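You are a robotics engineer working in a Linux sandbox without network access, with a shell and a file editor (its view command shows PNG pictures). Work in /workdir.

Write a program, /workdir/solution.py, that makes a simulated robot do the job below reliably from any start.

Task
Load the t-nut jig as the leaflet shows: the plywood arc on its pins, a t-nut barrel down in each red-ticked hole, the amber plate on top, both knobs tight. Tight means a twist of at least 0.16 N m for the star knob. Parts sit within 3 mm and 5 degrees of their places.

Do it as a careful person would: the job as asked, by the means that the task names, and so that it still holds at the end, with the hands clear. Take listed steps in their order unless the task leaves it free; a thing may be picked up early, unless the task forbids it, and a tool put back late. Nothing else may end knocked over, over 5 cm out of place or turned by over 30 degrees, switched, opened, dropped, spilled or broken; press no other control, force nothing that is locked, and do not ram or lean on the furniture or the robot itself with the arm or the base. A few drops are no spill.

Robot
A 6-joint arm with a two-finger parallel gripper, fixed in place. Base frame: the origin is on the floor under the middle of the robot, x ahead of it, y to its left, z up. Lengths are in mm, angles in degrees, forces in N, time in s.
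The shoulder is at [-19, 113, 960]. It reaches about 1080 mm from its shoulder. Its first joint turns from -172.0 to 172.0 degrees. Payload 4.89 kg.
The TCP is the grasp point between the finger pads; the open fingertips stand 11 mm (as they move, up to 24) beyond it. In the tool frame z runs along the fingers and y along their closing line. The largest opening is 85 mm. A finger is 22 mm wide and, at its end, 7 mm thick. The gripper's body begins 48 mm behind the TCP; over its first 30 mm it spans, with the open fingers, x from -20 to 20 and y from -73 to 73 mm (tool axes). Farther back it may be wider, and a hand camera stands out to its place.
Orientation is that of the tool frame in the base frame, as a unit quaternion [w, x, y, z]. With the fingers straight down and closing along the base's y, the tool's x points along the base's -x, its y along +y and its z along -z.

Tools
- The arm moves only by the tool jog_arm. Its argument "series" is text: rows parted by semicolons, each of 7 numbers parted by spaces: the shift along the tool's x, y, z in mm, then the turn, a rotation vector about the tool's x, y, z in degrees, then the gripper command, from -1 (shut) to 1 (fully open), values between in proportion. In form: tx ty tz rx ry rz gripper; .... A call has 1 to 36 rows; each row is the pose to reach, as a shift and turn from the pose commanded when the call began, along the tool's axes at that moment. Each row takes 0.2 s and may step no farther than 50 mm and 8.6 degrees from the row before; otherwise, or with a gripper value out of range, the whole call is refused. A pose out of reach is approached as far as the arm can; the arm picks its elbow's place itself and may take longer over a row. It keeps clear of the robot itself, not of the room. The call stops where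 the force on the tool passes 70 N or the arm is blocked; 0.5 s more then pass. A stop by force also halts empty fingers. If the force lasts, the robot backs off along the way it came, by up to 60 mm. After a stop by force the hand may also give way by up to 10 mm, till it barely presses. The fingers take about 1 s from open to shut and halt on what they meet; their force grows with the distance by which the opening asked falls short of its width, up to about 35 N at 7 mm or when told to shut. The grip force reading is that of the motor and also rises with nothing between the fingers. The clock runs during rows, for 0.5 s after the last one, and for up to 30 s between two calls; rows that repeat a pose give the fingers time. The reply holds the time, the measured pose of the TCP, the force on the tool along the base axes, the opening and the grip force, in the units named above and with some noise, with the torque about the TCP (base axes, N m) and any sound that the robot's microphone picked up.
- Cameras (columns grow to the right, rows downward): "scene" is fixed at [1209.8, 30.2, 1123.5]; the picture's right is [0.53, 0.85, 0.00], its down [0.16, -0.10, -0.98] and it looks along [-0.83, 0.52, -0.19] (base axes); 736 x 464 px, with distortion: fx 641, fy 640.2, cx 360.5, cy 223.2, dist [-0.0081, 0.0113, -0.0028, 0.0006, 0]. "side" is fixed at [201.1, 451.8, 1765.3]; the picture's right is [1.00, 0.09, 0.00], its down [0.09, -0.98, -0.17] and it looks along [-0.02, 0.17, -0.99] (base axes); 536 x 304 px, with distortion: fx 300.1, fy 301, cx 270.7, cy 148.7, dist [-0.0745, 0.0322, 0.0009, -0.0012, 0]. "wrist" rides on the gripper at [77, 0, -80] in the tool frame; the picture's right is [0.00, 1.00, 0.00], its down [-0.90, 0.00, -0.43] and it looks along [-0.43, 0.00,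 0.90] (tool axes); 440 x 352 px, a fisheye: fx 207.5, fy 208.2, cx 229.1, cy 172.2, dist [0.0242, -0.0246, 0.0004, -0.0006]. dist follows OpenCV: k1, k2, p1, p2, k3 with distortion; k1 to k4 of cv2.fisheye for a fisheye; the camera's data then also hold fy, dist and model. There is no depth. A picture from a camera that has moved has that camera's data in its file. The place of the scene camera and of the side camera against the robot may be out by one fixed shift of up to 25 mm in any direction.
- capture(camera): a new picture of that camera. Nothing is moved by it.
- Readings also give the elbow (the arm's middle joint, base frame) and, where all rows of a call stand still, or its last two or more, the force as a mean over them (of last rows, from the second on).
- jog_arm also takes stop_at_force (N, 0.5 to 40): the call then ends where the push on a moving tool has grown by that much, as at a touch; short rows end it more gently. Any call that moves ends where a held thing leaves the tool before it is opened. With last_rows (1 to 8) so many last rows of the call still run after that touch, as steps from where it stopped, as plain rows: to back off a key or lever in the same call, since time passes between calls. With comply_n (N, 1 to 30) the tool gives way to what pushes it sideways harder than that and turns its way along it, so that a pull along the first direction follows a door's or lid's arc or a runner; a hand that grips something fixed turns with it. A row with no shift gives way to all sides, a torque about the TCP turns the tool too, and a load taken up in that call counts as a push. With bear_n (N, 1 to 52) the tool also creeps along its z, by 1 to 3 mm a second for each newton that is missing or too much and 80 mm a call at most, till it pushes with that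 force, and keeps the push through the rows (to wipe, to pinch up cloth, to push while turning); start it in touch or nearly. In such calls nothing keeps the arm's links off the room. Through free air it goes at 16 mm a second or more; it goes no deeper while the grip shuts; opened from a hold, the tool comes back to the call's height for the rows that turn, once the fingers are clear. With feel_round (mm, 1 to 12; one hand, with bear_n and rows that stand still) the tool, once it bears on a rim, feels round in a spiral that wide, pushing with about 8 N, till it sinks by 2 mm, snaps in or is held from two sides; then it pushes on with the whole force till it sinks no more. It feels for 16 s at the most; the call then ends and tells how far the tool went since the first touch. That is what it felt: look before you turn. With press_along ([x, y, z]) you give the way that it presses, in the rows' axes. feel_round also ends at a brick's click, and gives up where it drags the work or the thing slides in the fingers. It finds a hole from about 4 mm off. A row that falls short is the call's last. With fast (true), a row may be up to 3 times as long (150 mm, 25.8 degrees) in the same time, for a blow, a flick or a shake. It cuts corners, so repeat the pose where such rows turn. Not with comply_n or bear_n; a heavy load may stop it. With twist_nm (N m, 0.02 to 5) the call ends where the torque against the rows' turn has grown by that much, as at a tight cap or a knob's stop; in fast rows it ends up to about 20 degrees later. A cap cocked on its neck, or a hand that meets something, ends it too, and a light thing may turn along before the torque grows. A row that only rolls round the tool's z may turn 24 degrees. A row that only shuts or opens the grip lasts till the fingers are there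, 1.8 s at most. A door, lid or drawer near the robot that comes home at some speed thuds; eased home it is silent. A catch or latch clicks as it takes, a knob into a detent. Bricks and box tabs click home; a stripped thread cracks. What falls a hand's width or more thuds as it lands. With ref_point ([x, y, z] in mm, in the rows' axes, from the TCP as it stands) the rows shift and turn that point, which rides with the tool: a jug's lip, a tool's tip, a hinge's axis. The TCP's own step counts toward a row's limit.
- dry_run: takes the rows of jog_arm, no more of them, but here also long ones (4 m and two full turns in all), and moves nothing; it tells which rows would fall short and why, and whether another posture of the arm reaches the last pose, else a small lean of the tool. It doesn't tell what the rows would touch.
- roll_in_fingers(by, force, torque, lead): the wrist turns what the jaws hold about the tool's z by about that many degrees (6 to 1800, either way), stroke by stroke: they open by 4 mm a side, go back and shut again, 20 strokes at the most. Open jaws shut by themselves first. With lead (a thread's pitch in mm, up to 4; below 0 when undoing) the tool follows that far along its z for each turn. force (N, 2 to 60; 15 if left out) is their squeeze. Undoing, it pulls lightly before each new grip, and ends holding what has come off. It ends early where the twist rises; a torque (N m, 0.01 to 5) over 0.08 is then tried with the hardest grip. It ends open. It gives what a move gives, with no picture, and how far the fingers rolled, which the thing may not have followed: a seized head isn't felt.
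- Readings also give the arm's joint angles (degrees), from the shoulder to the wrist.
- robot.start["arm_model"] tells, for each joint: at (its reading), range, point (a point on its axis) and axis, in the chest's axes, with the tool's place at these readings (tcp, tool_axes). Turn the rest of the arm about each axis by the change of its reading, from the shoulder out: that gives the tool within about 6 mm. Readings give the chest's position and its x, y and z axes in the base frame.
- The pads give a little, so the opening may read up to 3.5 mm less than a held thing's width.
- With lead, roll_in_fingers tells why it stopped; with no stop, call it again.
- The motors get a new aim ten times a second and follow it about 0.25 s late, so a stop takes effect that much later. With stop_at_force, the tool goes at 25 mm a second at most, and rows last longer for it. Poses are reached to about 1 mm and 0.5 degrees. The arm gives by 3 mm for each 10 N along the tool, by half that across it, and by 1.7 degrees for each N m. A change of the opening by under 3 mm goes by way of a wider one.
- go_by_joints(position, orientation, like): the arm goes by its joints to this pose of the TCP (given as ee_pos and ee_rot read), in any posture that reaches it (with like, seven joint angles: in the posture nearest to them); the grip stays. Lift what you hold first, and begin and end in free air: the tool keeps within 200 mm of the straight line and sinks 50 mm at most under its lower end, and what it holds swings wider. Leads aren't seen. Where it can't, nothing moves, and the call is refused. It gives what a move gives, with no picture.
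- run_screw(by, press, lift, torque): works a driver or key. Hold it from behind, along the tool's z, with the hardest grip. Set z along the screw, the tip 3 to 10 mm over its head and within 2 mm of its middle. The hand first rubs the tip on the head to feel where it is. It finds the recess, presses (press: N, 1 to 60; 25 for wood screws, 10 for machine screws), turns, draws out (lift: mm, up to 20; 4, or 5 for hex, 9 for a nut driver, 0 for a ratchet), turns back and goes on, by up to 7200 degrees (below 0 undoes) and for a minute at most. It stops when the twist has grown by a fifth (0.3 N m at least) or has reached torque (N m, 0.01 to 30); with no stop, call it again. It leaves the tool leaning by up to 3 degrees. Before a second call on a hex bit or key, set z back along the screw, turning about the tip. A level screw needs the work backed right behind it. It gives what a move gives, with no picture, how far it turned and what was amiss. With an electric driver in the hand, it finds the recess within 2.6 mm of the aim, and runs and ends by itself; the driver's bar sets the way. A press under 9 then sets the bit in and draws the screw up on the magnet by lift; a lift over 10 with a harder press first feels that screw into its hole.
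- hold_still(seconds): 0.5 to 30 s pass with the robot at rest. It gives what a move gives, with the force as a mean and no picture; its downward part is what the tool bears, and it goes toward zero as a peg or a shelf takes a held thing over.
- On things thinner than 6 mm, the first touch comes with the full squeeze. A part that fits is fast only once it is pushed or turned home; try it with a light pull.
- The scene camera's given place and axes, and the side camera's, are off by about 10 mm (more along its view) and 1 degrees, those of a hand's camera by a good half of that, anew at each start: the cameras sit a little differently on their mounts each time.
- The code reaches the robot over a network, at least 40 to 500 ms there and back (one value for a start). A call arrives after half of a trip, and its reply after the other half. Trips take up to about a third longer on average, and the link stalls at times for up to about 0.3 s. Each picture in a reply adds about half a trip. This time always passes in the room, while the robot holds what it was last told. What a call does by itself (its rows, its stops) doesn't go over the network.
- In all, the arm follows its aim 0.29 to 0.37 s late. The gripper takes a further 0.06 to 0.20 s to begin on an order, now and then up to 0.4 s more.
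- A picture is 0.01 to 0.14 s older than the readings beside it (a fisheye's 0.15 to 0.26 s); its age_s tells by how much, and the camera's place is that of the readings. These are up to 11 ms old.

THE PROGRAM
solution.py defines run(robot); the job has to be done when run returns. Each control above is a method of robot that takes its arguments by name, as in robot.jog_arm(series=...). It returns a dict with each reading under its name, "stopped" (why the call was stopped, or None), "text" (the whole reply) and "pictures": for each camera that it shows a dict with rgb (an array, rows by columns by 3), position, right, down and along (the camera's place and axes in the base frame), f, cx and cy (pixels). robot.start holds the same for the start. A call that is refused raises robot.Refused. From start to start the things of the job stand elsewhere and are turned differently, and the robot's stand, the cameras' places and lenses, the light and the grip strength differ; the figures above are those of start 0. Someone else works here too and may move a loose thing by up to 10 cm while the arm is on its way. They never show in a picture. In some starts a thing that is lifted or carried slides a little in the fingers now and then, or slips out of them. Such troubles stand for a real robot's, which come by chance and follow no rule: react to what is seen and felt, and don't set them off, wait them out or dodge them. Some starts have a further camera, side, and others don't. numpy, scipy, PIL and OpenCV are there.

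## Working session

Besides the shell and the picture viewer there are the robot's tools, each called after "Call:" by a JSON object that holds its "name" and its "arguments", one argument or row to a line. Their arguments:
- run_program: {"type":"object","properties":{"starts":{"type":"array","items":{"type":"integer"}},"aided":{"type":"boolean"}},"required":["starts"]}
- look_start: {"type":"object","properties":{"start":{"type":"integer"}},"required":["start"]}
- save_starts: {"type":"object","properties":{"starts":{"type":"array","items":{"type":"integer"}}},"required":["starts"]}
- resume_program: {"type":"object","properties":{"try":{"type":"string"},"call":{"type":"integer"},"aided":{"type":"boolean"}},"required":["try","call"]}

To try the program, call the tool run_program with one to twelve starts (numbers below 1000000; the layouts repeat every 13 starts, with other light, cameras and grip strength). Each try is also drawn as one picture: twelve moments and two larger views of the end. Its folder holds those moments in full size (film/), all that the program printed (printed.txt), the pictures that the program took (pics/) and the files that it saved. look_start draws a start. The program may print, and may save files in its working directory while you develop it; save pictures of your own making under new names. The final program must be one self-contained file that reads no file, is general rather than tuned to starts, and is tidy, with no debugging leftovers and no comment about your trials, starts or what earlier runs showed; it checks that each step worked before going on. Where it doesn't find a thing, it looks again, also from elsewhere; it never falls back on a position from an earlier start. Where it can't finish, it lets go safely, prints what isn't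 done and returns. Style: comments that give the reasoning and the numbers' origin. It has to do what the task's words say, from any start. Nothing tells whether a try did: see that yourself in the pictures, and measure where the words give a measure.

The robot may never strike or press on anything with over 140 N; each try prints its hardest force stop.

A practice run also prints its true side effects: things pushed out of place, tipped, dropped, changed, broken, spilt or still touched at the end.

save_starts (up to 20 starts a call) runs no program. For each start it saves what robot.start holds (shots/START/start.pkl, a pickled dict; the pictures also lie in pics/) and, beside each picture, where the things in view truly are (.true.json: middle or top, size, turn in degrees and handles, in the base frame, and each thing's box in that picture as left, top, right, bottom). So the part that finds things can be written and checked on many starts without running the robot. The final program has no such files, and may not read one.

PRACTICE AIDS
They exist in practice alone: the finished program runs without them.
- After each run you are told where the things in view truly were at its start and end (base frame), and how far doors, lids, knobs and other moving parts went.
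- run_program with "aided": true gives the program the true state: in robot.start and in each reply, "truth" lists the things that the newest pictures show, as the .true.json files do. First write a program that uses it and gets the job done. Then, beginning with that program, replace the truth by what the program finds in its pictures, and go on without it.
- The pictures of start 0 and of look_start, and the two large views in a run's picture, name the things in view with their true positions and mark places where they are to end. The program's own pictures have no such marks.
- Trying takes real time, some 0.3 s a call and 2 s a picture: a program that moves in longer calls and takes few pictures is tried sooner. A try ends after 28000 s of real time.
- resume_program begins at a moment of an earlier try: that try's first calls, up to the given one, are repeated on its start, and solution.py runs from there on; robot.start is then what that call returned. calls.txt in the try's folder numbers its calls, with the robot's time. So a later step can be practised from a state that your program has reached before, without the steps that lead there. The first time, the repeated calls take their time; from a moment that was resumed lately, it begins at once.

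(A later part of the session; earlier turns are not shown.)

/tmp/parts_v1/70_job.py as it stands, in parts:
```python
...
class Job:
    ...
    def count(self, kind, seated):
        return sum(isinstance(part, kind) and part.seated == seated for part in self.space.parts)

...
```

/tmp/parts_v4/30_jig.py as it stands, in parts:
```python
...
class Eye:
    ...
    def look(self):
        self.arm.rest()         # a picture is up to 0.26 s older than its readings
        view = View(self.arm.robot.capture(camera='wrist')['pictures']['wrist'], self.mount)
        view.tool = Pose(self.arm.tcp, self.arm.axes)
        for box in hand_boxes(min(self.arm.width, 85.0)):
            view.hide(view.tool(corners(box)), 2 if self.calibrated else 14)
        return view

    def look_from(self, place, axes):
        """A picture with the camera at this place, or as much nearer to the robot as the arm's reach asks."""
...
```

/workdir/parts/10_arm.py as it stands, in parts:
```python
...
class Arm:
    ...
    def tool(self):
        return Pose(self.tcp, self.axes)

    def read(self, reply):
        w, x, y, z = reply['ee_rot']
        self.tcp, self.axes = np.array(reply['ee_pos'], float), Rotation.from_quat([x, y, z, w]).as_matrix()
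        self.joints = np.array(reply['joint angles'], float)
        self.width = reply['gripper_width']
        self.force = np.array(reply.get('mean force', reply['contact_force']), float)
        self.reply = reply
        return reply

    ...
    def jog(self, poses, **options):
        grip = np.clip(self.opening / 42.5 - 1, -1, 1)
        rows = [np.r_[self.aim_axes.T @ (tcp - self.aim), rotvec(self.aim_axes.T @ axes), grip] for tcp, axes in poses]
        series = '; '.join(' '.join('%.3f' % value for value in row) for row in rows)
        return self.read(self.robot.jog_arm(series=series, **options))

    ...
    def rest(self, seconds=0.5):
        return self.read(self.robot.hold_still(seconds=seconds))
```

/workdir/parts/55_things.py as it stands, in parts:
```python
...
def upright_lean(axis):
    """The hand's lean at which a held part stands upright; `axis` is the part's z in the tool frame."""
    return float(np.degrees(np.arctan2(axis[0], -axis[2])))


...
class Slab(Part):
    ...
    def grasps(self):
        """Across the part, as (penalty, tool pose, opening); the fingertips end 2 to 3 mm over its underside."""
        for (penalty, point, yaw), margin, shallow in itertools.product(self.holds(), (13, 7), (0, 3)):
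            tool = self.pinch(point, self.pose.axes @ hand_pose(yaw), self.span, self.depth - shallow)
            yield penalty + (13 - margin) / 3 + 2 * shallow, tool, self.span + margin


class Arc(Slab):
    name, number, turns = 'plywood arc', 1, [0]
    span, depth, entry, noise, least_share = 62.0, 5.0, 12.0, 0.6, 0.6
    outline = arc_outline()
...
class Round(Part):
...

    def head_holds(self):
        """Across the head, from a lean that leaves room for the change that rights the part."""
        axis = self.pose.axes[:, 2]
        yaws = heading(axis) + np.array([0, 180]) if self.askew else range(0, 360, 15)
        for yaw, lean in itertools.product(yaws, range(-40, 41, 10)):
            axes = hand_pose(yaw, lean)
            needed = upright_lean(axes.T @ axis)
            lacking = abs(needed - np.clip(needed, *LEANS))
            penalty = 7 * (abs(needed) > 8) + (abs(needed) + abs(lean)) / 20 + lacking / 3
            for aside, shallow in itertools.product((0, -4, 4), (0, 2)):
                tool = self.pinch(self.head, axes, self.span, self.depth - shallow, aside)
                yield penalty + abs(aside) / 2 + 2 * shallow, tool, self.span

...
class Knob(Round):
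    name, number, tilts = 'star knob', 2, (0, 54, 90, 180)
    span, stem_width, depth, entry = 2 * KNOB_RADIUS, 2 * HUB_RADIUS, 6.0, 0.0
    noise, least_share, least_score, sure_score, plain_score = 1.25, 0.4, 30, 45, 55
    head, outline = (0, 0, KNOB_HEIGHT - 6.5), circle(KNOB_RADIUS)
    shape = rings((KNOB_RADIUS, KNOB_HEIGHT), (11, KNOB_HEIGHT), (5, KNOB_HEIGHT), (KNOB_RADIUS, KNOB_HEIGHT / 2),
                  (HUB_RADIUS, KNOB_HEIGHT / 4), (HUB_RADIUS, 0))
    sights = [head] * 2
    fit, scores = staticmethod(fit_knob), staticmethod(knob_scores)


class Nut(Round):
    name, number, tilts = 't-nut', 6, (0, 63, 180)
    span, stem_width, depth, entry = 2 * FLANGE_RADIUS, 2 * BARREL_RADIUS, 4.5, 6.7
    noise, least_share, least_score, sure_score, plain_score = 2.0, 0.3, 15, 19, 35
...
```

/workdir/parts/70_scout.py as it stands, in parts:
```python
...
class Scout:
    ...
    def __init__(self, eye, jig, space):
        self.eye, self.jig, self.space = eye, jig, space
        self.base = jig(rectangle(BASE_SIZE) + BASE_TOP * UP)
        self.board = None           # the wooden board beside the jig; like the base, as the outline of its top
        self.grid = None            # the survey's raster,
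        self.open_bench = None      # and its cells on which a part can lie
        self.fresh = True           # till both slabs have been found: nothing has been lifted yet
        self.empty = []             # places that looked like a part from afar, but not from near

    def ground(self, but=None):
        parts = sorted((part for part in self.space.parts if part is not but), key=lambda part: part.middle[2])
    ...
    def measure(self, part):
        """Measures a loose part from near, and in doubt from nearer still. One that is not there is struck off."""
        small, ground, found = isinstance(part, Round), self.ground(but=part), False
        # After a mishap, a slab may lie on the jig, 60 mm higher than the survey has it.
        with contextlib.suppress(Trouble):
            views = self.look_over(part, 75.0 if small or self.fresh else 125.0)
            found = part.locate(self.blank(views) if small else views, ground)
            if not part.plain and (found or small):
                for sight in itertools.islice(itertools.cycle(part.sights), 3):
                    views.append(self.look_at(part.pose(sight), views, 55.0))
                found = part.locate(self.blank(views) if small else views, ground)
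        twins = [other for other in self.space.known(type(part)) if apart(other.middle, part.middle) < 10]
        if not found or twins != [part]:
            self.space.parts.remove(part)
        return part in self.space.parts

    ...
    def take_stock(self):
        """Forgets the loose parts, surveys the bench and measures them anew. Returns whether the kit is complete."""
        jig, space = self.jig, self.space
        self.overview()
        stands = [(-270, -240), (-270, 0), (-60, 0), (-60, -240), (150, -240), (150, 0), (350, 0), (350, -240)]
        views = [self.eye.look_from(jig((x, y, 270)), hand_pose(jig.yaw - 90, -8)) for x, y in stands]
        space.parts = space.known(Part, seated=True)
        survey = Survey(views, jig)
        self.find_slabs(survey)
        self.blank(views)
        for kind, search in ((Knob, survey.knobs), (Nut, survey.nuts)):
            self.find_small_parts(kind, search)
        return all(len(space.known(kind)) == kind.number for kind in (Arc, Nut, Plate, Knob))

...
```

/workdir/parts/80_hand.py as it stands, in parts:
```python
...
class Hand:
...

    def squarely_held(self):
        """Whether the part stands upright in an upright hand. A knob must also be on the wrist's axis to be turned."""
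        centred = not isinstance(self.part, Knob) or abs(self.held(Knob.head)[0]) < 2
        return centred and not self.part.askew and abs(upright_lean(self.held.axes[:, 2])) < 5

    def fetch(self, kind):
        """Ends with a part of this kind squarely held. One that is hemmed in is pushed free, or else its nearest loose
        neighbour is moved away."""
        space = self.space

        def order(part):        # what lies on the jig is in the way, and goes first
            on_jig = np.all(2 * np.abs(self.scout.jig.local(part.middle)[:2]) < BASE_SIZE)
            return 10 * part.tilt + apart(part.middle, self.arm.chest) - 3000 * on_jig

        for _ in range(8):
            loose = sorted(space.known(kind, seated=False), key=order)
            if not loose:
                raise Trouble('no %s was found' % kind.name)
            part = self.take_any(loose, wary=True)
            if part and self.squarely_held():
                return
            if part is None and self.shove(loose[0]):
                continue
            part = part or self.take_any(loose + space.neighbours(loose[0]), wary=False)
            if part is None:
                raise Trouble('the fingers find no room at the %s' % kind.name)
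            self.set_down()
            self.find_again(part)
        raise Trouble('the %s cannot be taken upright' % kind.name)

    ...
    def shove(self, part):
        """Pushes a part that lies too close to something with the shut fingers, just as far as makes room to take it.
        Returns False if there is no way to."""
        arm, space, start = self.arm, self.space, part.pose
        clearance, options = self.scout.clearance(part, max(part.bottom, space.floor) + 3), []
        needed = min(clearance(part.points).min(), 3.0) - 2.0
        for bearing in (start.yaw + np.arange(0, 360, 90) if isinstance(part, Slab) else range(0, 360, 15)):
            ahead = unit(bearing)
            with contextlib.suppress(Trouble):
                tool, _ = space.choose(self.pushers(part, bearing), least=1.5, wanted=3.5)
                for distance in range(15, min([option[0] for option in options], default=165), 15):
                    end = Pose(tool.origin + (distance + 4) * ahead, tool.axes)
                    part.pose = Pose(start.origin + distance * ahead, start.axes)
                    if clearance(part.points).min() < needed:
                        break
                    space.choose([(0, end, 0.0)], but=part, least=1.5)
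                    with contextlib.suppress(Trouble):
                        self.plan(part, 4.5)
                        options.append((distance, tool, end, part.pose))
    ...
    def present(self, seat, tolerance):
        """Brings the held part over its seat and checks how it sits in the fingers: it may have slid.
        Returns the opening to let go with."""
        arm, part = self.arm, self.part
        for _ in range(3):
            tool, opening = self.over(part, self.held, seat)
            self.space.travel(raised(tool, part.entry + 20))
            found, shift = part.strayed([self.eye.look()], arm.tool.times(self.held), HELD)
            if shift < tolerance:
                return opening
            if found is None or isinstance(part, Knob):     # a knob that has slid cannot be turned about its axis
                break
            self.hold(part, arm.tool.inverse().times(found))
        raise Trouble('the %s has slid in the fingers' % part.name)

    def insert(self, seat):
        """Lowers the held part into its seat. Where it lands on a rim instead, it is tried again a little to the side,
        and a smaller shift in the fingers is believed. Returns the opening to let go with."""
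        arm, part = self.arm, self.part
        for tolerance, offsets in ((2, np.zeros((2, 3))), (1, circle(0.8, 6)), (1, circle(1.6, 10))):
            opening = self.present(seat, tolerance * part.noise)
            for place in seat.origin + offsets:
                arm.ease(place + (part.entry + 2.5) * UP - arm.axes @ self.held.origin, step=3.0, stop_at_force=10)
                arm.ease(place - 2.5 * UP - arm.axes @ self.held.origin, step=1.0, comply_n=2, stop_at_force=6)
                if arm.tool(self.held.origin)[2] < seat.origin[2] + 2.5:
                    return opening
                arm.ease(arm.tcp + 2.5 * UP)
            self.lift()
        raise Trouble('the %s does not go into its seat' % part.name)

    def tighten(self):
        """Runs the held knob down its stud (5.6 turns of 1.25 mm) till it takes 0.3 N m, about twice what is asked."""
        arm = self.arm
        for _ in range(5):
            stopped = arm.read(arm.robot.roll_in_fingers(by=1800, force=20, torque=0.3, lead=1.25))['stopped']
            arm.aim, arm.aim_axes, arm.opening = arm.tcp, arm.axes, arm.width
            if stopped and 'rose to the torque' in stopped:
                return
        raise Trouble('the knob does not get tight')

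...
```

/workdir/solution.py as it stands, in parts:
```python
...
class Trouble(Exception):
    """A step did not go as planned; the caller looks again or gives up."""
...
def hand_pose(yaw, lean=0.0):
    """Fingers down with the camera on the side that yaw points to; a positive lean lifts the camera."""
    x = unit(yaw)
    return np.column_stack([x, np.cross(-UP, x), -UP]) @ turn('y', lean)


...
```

```bash
cd /workdir && cp -r parts /tmp/parts_v5 && python3 - <<'EOF'
def edit(p,*pairs):
    s=open(p).read()
    for a,b in pairs:
        assert s.count(a)==1,(p,a,s.count(a))
        s=s.replace(a,b)
    open(p,'w').write(s)
s=open('parts/80_hand.py').read()
sq=s[s.index('    def squarely_held(self):'):s.index('    def fetch(self, kind):')]
edit('parts/80_hand.py',(sq,''),
 ("if part and self.squarely_held():","if part and part.ready(self.held):"),
 ("Ends with a part of this kind squarely held. One that is hemmed in is pushed free, or else its nearest loose\n        neighbour is moved away.",
  "Ends with a part of this kind in the hand, ready for its seat; till it is, it is set down and taken again.\n        One that is hemmed in is pushed free, or else its nearest loose neighbour is moved away."),
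 ("if found is None or isinstance(part, Knob):     # a knob that has slid cannot be turned about its axis",
  "if found is None or isinstance(part, Round):    # one picture does not tell which way a small part slid"),
 ("if arm.tool(self.held.origin)[2] < seat.origin[2] + 2.5:","if arm.tool(self.held.origin)[2] < seat.origin[2] + 3.5:       # half of the shortest entry"),
 ("arm.read(arm.robot.roll_in_fingers(by=1800, force=20, torque=0.3, lead=1.25))['stopped']","arm.read(arm.call('roll_in_fingers', by=1800, force=20, torque=0.3, lead=1.25))['stopped']"))
edit('parts/55_things.py',
 ('''            yield penalty + (13 - margin) / 3 + 2 * shallow, tool, self.span + margin
''','''            yield penalty + (13 - margin) / 3 + 2 * shallow, tool, self.span + margin

    def ready(self, held):
        """Whether the part, held so, can go to its seat. The pose of one that lay aslant is too unsure."""
        return self.plain
'''),
 ('''    def head_holds(self):''','''    def ready(self, held):
        """Whether the part, held so, can go to its seat: it must stand upright in an upright hand."""
        return not self.askew and abs(upright_lean(held.axes[:, 2])) < 5

    def head_holds(self):'''),
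 ('''    fit, scores = staticmethod(fit_knob), staticmethod(knob_scores)
''','''    fit, scores = staticmethod(fit_knob), staticmethod(knob_scores)

    def ready(self, held):
        """To be turned, a knob must also be on the wrist's axis."""
        return super().ready(held) and abs(held(self.head)[0]) < 2
'''))
edit('parts/10_arm.py',
 ('''    def read(self, reply):''','''    def call(self, control, **arguments):
        try:
            return getattr(self.robot, control)(**arguments)
        except self.robot.Refused as refusal:
            raise Trouble('%s was refused (%s)' % (control, refusal)) from refusal

    def read(self, reply):'''),
 ("        self.force = np.array(reply.get('mean force', reply['contact_force']), float)\n        self.reply = reply\n",""),
 ("self.robot.jog_arm(series=series, **options)","self.call('jog_arm', series=series, **options)"),
 ("self.robot.hold_still(seconds=seconds)","self.call('hold_still', seconds=seconds)"))
edit('parts/30_jig.py',("self.arm.robot.capture(camera='wrist')","self.arm.call('capture', camera='wrist')"))
edit('parts/70_scout.py',
 ('''        self.empty = []             # places that looked like a part from afar, but not from near
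''','''        self.empty = []             # places that looked like a part from afar, but not from near
        self.shifts = itertools.cycle([(0, 0), (-60, -70), (30, -35)])      # each survey looks from elsewhere
'''),
 ('''        stands = [(-270, -240), (-270, 0), (-60, 0), (-60, -240), (150, -240), (150, 0), (350, 0), (350, -240)]
        views = [self.eye.look_from(jig((x, y, 270)), hand_pose(jig.yaw - 90, -8)) for x, y in stands]
''','''        # Two rows of four pictures cover the bench round the jig. From 270 mm up, a nut is 17 pixels across.
        shift, far = next(self.shifts)
        stands = zip(np.repeat([-270, -60, 150, 350], 2) + shift, [-240, far, far, -240] * 2)
        views = [self.eye.look_from(jig((x, y, 270)), hand_pose(jig.yaw - 90, -8)) for x, y in stands]
'''),
 ('''        # After a mishap, a slab may lie on the jig, 60 mm higher than the survey has it.
        with contextlib.suppress(Trouble):
''','''        with contextlib.suppress(Trouble):
            # After a mishap, a slab may lie on the jig, 60 mm higher than the survey has it.
'''))
EOF
sh dev/build.sh final; awk 'length>120{print FILENAME": "FNR": "length}' parts/*.py | wc -l; python3 - <<'EOF'
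import re,ast
s=open('/workdir/solution.py').read(); t=ast.parse(s)
names=set()
for n in ast.walk(t):
    if isinstance(n,(ast.FunctionDef,ast.ClassDef)): names.add(n.name)
    if isinstance(n,ast.Name) and isinstance(n.ctx,ast.Store): names.add(n.id)
    if isinstance(n,ast.Attribute) and isinstance(n.ctx,ast.Store): names.add(n.attr)
    if isinstance(n,ast.arg): names.add(n.arg)
loads=set()
for n in ast.walk(t):
    if isinstance(n,ast.Name) and isinstance(n.ctx,ast.Load): loads.add(n.id)
    if isinstance(n,ast.Attribute) and isinstance(n.ctx,ast.Load): loads.add(n.attr)
print(sorted(names-loads))
for f in ast.walk(t):
    if isinstance(f,ast.FunctionDef):
        st={n.id for n in ast.walk(f) if isinstance(n,ast.Name) and isinstance(n.ctx,ast.Store)}|{a.arg for a in f.args.args}
        ld={n.id for n in ast.walk(f) if isinstance(n,ast.Name) and isinstance(n.ctx,ast.Load)}
        if st-ld-{'_','self'}: print(f.name,st-ld-{'_'})
EOF
awk 'length>120{print FILENAME":"FNR": "$0}' parts/*.py; python3 -m pyflakes solution.py 2>&1 | head
```

```text
1896 solution.py
23
['_', '__call__', '__init__', 'run']
arc_contour {'view', 'pose'}
ready {'held'}
parts/10_arm.py:81:         The tool's lean and its roll change evenly. The roll goes the long way round if the wrist's stop bars the short."""
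parts/30_jig.py:82:         guesses = (spot_base(View(pictures[name]), arm.chest, 1100, 6)[1] for name in ('side', 'scene') if name in pictures)
parts/30_jig.py:109:         stands = [((0, -130, 380), -90, 0), ((0, -60, 290), -90, 0), ((0, -40, 230), -90, 25), ((0, -170, 200), -90, -25),
parts/30_jig.py:110:                   ((-70, -20, 200), 180, 0), ((90, -20, 200), 180, 20), ((70, -20, 200), 0, 0), ((-90, -20, 200), 0, 20)]
parts/40_fit.py:70:     return points + ARC_THICK * UP, directions(np.cross(UP, np.roll(points, -1, axis=0) - np.roll(points, 1, axis=0))) * -1
parts/40_fit.py:84:             middle, contrast = spot(view, Pose(pose(hole), pose.axes), HOLE_RADIUS, lambda colour: -colour[..., 0], reach)
parts/40_fit.py:89:                 sightings.append((np.array([hole] * 2), np.array([middle] * 2), np.array([across, np.cross(ray, across)]), np.zeros(2)))
parts/40_fit.py:104:             (on, seen), (outer, _), (inner, _) = (view.sample(arc(line + side * unit(90 - angle))) for side in (0, 4.5, -4.5))
parts/40_fit.py:136:     fits = [trace(views, pose.nudged([0, 0, 0, 0, 0, yaw]), knob_contour, lambda slope: slope[..., channel], slack, reaches)
parts/40_fit.py:169:     """For each shift of a part, the length in mm of these 2 mm pieces of its contour that lies on edges in a picture."""
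parts/40_fit.py:181:         flange = on_edges(view, pose, shifts, FLANGE_RADIUS * ring + (NUT_HEIGHT - FLANGE_THICK / 2) * UP, np.cross(UP, ring))
parts/40_fit.py:194:         hub += on_edges(view, pose, shifts, *stem_edges(pose.local(view.camera.origin), HUB_RADIUS, KNOB_HEIGHT / 2, 16.0))
parts/40_fit.py:208:         self.layers, self.heights, cells = np.zeros(grid.x.shape, int), np.zeros(grid.x.shape, np.float32), grid.points()
parts/50_survey.py:75:             image[np.hypot(self.grid.x - self.grid.x[row, column], self.grid.y - self.grid.y[row, column]) < spacing] = 0
parts/50_survey.py:125:         return np.minimum(np.maximum(heights, behind * (10 + 1.8 * cell * np.cumsum(behind, axis=0))), HIGH - BENCH_GUESS - 70)
parts/60_space.py:51:         local = local[np.all((local > boxes[..., 0].min(axis=0) - 20) & (local < boxes[..., 1].max(axis=0) + 20), axis=1)]
parts/60_space.py:79:             if len(rooms) == len(rises) and self.reaches(points, tool) and self.arm.posture(backed(tool, rises[-1])) is not None:
parts/70_scout.py:123:         """Measures the likeliest places till the kit's number is found beyond doubt; else the best of the rest count."""
parts/80_hand.py:21:         self.space.load = None if part is None else np.array([held(part.shape).min(axis=0), held(part.shape).max(axis=0)]).T
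parts/80_hand.py:34:             return sum(np.linalg.norm(tool.origin - other.origin) < 2 and abs(tool.axes[:, 1] @ other.axes[:, 1]) > 0.99 for other in tried)
parts/80_hand.py:36:         options = [(penalty + 8 * repeats(tool), tool, opening) for penalty, tool, opening in part.grasps() if repeats(tool) < 2]
parts/80_hand.py:130:             yield 2 * (yaw % 180 == 0) + abs(aside) / 2 + 4 * high, Pose(start.origin + (gap - 4) * ahead, start.axes), 0.0
parts/90_job.py:66:         counts = [(kind.number - len(self.space.known(kind, seated=True)), kind.name) for kind in (Arc, Nut, Plate, Knob)]
python3.13: No module named pyflakes
```

```bash
cd /workdir; ls parts dev runs | head -100; wc -l parts/*.py; cat dev/build.sh; cat parts/00_head.py parts/05_parts.py parts/10_arm.py
```

```text
dev:
base.py
brief.sh
build.sh
c0.pkl
drop.py
dropbig.py
dropnut.py
f1.py
f2.py
f3.py
f4.py
f5.py
g.py
g1.py
g2.py
g3.py
g4.py
held.py
lay.py
logger.py
mont.py
motion0.py
motion1.py
p1.py
r.py
s1.py
s2.py
s3.py
s4.py
s5.py
show.py
t1.py
t2.py
t3.py
testlib.py
trace.py
vis0.py

parts:
00_head.py
05_parts.py
10_arm.py
20_view.py
30_jig.py
40_fit.py
50_survey.py
55_things.py
60_space.py
70_scout.py
80_hand.py
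90_job.py

runs:
002_start1
004_start0
005_start0
006_start0
007_start0
008_start0
009_start0
010_start0
011_start0
011_start1
012_start14
012_start15
012_start16
012_start17
012_start18
012_start19
012_start20
012_start21
012_start22
012_start23
012_start24
012_start25
013_start0
013_start1
013_start2
013_start7
014_start26
014_start27
014_start28
014_start29
014_start30
014_start31
014_start32
014_start33
014_start34
014_start35
014_start36
014_start37
015_start27
015_start28
015_start29
015_start33
015_start34
015_start35
015_start37
015_start38
   70 parts/00_head.py
   44 parts/05_parts.py
  154 parts/10_arm.py
  238 parts/20_view.py
  129 parts/30_jig.py
  255 parts/40_fit.py
  125 parts/50_survey.py
  253 parts/55_things.py
  124 parts/60_space.py
  149 parts/70_scout.py
  272 parts/80_hand.py
   83 parts/90_job.py
 1896 total
#!/bin/sh
cd /workdir
if [ "$1" = final ]; then cat parts/*.py > solution.py; else cat parts/*.py dev/trace.py "$@" > solution.py; fi
python3 -m py_compile solution.py && wc -l solution.py
import contextlib
import itertools

import cv2
import numpy as np
from scipy import ndimage
from scipy.optimize import least_squares, minimize
from scipy.spatial.transform import Rotation

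UP = np.array([0.0, 0.0, 1.0])


class Trouble(Exception):
    """A step did not go as planned; the caller looks again or gives up."""


def turn(axis, degrees):
    return Rotation.from_euler(axis, degrees, degrees=True).as_matrix()


def rotvec(matrix):
    return Rotation.from_matrix(matrix).as_rotvec(degrees=True)


def from_rotvec(vector):
    return Rotation.from_rotvec(vector, degrees=True).as_matrix()


def wrap(degrees, period=360.0):
    return (degrees + period / 2) % period - period / 2


def heading(vector):
    return float(np.degrees(np.arctan2(vector[1], vector[0])))


def unit(degrees):
    """The level unit vector with this heading."""
    return np.array([np.cos(np.radians(degrees)), np.sin(np.radians(degrees)), 0.0])


def at_height(point, z):
    return np.array([point[0], point[1], z], float)


def apart(a, b):
    """Level distance between two points."""
    return float(np.hypot(a[0] - b[0], a[1] - b[1]))


def hand_pose(yaw, lean=0.0):
    """Fingers down with the camera on the side that yaw points to; a positive lean lifts the camera."""
    x = unit(yaw)
    return np.column_stack([x, np.cross(-UP, x), -UP]) @ turn('y', lean)


def finger_reach(opening):
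    """How far the fingertips stand beyond the TCP: the fingers swing on 57.5 mm links (11 mm open, 24 mm shut)."""
    return np.sqrt(57.5 ** 2 - (opening / 2 - 5.7) ** 2) - 33.3


def hand_boxes(opening):
    """The gripper as boxes in the tool frame (x, y and z ranges), sized on its outline in the hand camera's picture."""
    tip, half = finger_reach(opening), opening / 2
    taper = ((0, 8.2), (2, 10.5), (6, 13.4), (11, 16.5))        # from so far behind the tip on, a finger is so thick
    finger = [((-11, 11), (half, half + thick), (tip - 45, tip - behind)) for behind, thick in taper]
    finger += [((-14, 14), (half - 1, half + 32), (tip - 60, tip - 42)),        # its links
               ((-20, 20), (half - 1, max(half + 32, 64)), (-100, tip - 58))]
    mirrored = [(x, (-y[1], -y[0]), z) for x, y, z in finger]
    return finger + mirrored + [((-32, 32), (-42, 42), (-130, -62))]


# ------------------------------------------------------------------------------------------------ the kit
# Sizes in mm, triangulated from hand-camera pictures of the parts. The jig's frame has its origin on the bench under
# the middle of the base, x along the base and y toward the studs' side.

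BENCH_GUESS = 740.0                     # only aims the first look; the height is then measured
HIGH = BENCH_GUESS + 340                # the leaflets, 265 tall, are the tallest things on the bench
CAMERA = np.array([77.0, 0.0, -80.0])   # the hand camera in the tool frame, as far as aiming it needs
HAND_REAR = [((60, 96), (-20, 20), (-112, -64)),       # the camera,
             ((30, 80), (-14, 14), (-135, -95)),       # its stalk,
             ((-57, 57), (-50, 50), (-150, -76)),      # the gripper's housing
             ((-47, 47), (-47, 47), (-290, -130))]     # and the wrist, as boxes in the tool frame
WRIST_BEHIND = 242.0                    # from the TCP to where the last two joints' axes cross
LEANS = (-40.0, 66.0)                   # beyond these, the camera or the wrist would meet the bench
HOVER = 30.0                            # this far above a grasp, the fingertips clear any loose part
BASE_SIZE, BASE_TOP = (280.0, 120.0), 18.0
SCREW_RADIUS = 4.75
SCREWS = np.array([[x, y, BASE_TOP] for x in (-128.0, 128.0) for y in (-48.0, 48.0)])
PINS = np.array([[x, -16.85, BASE_TOP + 12.5] for x in (-76.95, 76.95)])        # their domed tops
STUDS = np.array([[x, 12.0, BASE_TOP + 42.0] for x in (-116.0, 116.0)])         # their tops

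# The arc's frame lies in its underside, where the jig's origin falls once it sits on its pins.
ARC_THICK, ARC_CENTRE = 15.0, np.array([0.0, -119.1, 0.0])
ARC_RADII, ARC_HALF_ANGLE, HOLE_RADIUS = (108.0, 166.5), 45.0, 4.4
HOLE_ANGLES = np.repeat([-22.5, 0.0, 22.5], 4)
HOLE_RADII = np.tile(119.1 + 12.67 * np.arange(4), 3)
NUT_HOLES = np.array([ARC_CENTRE + r * unit(90 - a) + ARC_THICK * UP for a, r in zip(HOLE_ANGLES, HOLE_RADII)])
ARC_HOLES = np.vstack([NUT_HOLES, [at_height(pin, ARC_THICK) for pin in PINS]])

PLATE_SIZE, PLATE_THICK = (266.0, 58.0), 10.0
BOARD_SIZE, BOARD_TOP = (96.0, 136.0), 18.0
KNOB_RADIUS, KNOB_HEIGHT, HUB_RADIUS = 17.5, 26.0, 8.0     # the head is the upper half
THREAD = 7.0                            # how far a knob runs down its stud

# A nut's frame lies in the end of its barrel, with z toward the flange.
NUT_HEIGHT, FLANGE_RADIUS, FLANGE_THICK, BARREL_RADIUS, BORE_RADIUS = 15.3, 11.0, 1.5, 4.0, 3.3

# How far a fit may move a part, in mm and degrees along its own axes.
FREE = (20, 20, 20, 20, 20, 20)         # one that may be anywhere
FLAT = (20, 20, 0.2, 0.1, 0.1, 20)      # one that lies flat
LYING = (3, 3, 0.2, 0.1, 0.1, 3)        # one that was measured before
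HELD = (3, 3, 2, 3, 6, 20)              # one in the fingers
SEATED = (4, 4, 3, 1, 3, 20)            # one on the jig


# ------------------------------------------------------------------------------------------------ the arm

class Arm:
    """Moves the tool to poses in the base frame.

    Rows count from the commanded pose, and the tool scatters round that by about 0.5 mm. So the commanded pose is
    kept here, rather than taken from each reading, which would add the scatter up."""

    def __init__(self, robot):
        self.robot = robot
        start = robot.start
        self.model = {key: np.array(value, float) for key, value in start['arm_model'].items()}
        self.chest, self.chest_axes = np.array(start['chest position']), np.array(start['chest axes']).T
        self.read(start)
        self.aim, self.aim_axes = self.tcp, self.axes
        self.opening = min(self.width, 85.0)

    @property
    def tool(self):
        return Pose(self.tcp, self.axes)

    def call(self, control, **arguments):
        try:
            return getattr(self.robot, control)(**arguments)
        except self.robot.Refused as refusal:
            raise Trouble('%s was refused (%s)' % (control, refusal)) from refusal

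    def read(self, reply):
        w, x, y, z = reply['ee_rot']
        self.tcp, self.axes = np.array(reply['ee_pos'], float), Rotation.from_quat([x, y, z, w]).as_matrix()
        self.joints = np.array(reply['joint angles'], float)
        self.width = reply['gripper_width']
        return reply

    def chain(self, joints):
        """TCP, tool axes, and each joint's point and axis at these joint angles."""
        model, axes, shift = self.model, self.chest_axes, self.chest
        points, directions = [], []
        for point, axis, change in zip(model['point'], model['axis'], joints - model['at']):
            points.append(axes @ point + shift)
            directions.append(axes @ axis)
            step = cv2.Rodrigues(axis * np.radians(change))[0]
            axes, shift = axes @ step, shift + axes @ (point - step @ point)
        return axes @ model['tcp'] + shift, axes @ model['tool_axes'].T, np.array(points), np.array(directions)

    def solve(self, tcp, axes, joints):
        """Joint angles for a pose, in the posture of the given ones; None when out of reach."""
        joints = joints.copy()
        for _ in range(25):
            now, now_axes, points, directions = self.chain(joints)
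            # An error of 1 rad weighs like 300 mm.
            error = np.r_[tcp - now, 300 * cv2.Rodrigues(axes @ now_axes.T)[0].ravel()]
            if np.linalg.norm(error) < 1.0:
                return joints
            jacobian = np.hstack([np.cross(directions, now - points), 300 * directions]).T
            step = np.degrees(jacobian.T @ np.linalg.solve(jacobian @ jacobian.T + 25 * np.eye(6), error))
            joints += step * min(1.0, 20 / np.abs(step).max())
        return None

    def allowed(self, joints, spare=4.0):
        low, high = self.model['range'].T
        return joints is not None and bool(np.all(((joints > low + spare) & (joints < high - spare)) | (low == high)))

    def posture(self, tool, bend=12.0):
        """Joint angles for a tool pose, or None. An elbow bent by less than `bend` degrees is too near the reach's end,
        and a wrist folded beyond 142 degrees brings the hand too near the forearm."""
        seed = self.joints.copy()
        seed[0] += wrap(heading(tool.origin) - heading(self.tcp))
        seed[3] = max(seed[3], 40.0)
        joints = self.solve(tool.origin, tool.axes, seed)
        if joints is None or joints[3] < bend or joints[5] > 142:
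            return None
        joints[6] = wrap(joints[6])
        return joints if self.allowed(joints, 5.0) else None

    def path(self, tcp, axes, step=45.0, since=None):
        """Poses on the straight way to a pose, and the joint angles at its end; None if the joints allow no way.

        The tool's lean and its roll change evenly. The roll goes the long way round if the wrist's stop bars the short."""
        start, start_axes, joints = since or (self.aim, self.aim_axes, self.joints)
        leans, yaws = [], []
        for frame in (start_axes, axes):
            pivot = np.cross(-UP, frame[:, 2])
            lean = pivot / max(np.linalg.norm(pivot), 1e-9) * np.degrees(np.arccos(np.clip(-frame[2, 2], -1, 1)))
            leans.append(lean)
            yaws.append(heading(from_rotvec(-lean) @ frame[:, 0]))
        short = wrap(yaws[1] - yaws[0])
        for roll in (short, short - np.copysign(360, short)):
            angle = np.hypot(roll, np.linalg.norm(leans[1] - leans[0]))
            count = int(max(1, np.ceil(np.linalg.norm(tcp - start) / step), np.ceil(angle / 7.5)))
            poses = [(start + k * (tcp - start),
                      from_rotvec(leans[0] + k * (leans[1] - leans[0])) @ hand_pose(yaws[0] + k * roll))
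                     for k in np.arange(1, count + 1) / count]
            angles = joints
            for pose in poses[:-1][2::3] + poses[-1:]:
                angles = self.solve(*pose, angles)
                if not self.allowed(angles):
                    break
            else:
                return poses, angles
        return None

    def jog(self, poses, **options):
        grip = np.clip(self.opening / 42.5 - 1, -1, 1)
        rows = [np.r_[self.aim_axes.T @ (tcp - self.aim), rotvec(self.aim_axes.T @ axes), grip] for tcp, axes in poses]
        series = '; '.join(' '.join('%.3f' % value for value in row) for row in rows)
        return self.read(self.call('jog_arm', series=series, **options))

    def move(self, tcp, axes=None, step=45.0, opening=None, **options):
        """Goes straight to a pose, `step` mm a row. Returns True if a touch that was asked for ended the move."""
        way = self.path(np.array(tcp, float), self.aim_axes if axes is None else axes, step)
        if way is None:
            raise Trouble('a pose is out of reach')
        if opening is not None:
            self.opening = opening
        poses, yielding = way[0], 'comply_n' in options
        # 22 rows turn by 165 degrees at most, so that a call's rotation vectors never wrap.
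        batch = 22 if np.linalg.norm(rotvec(self.aim_axes.T @ poses[0][1])) > 4.5 else 36
        for first in range(0, len(poses), batch):
            rows = poses[first:first + batch]
            stopped = self.jog(rows, **options)['stopped']
            self.aim, self.aim_axes = rows[-1]
            if not stopped and self.astray(yielding):
                self.rest()     # the arm may only be late
            failed = stopped or self.astray(yielding)
            if failed or yielding:
                self.aim, self.aim_axes = self.tcp, self.axes
            if stopped and 'as was asked' in stopped:
                return True
            if failed:
                raise Trouble(stopped.split(': ', 1)[-1].split(';')[0] if stopped else 'the arm fell short of its aim')
        return False

    def astray(self, yielding):
        """Whether the tool is far off its aim. A yielding tool may be turned by the part that it guides."""
        turned = np.linalg.norm(rotvec(self.axes.T @ self.aim_axes))
        return np.linalg.norm(self.tcp - self.aim) > 8 or turned > (8 if yielding else 3)

    def ease(self, tcp, step=2.0, comply_n=20, **options):
        """A short, exact shift. A yielding call counts from where the tool is and follows its rows to about 0.2 mm,
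        as long as it has no turn to make."""
        self.aim, self.aim_axes = self.tcp, self.axes
        return self.move(tcp, self.axes, step, comply_n=comply_n, **options)

    def grip(self, opening):
        """Sets the opening (0: shut, with full force) and returns the width that the fingers came to."""
        self.opening = opening
        self.jog([(self.aim, self.aim_axes)] * 2)
        return self.width

    def rest(self, seconds=0.5):
        return self.read(self.call('hold_still', seconds=seconds))
```

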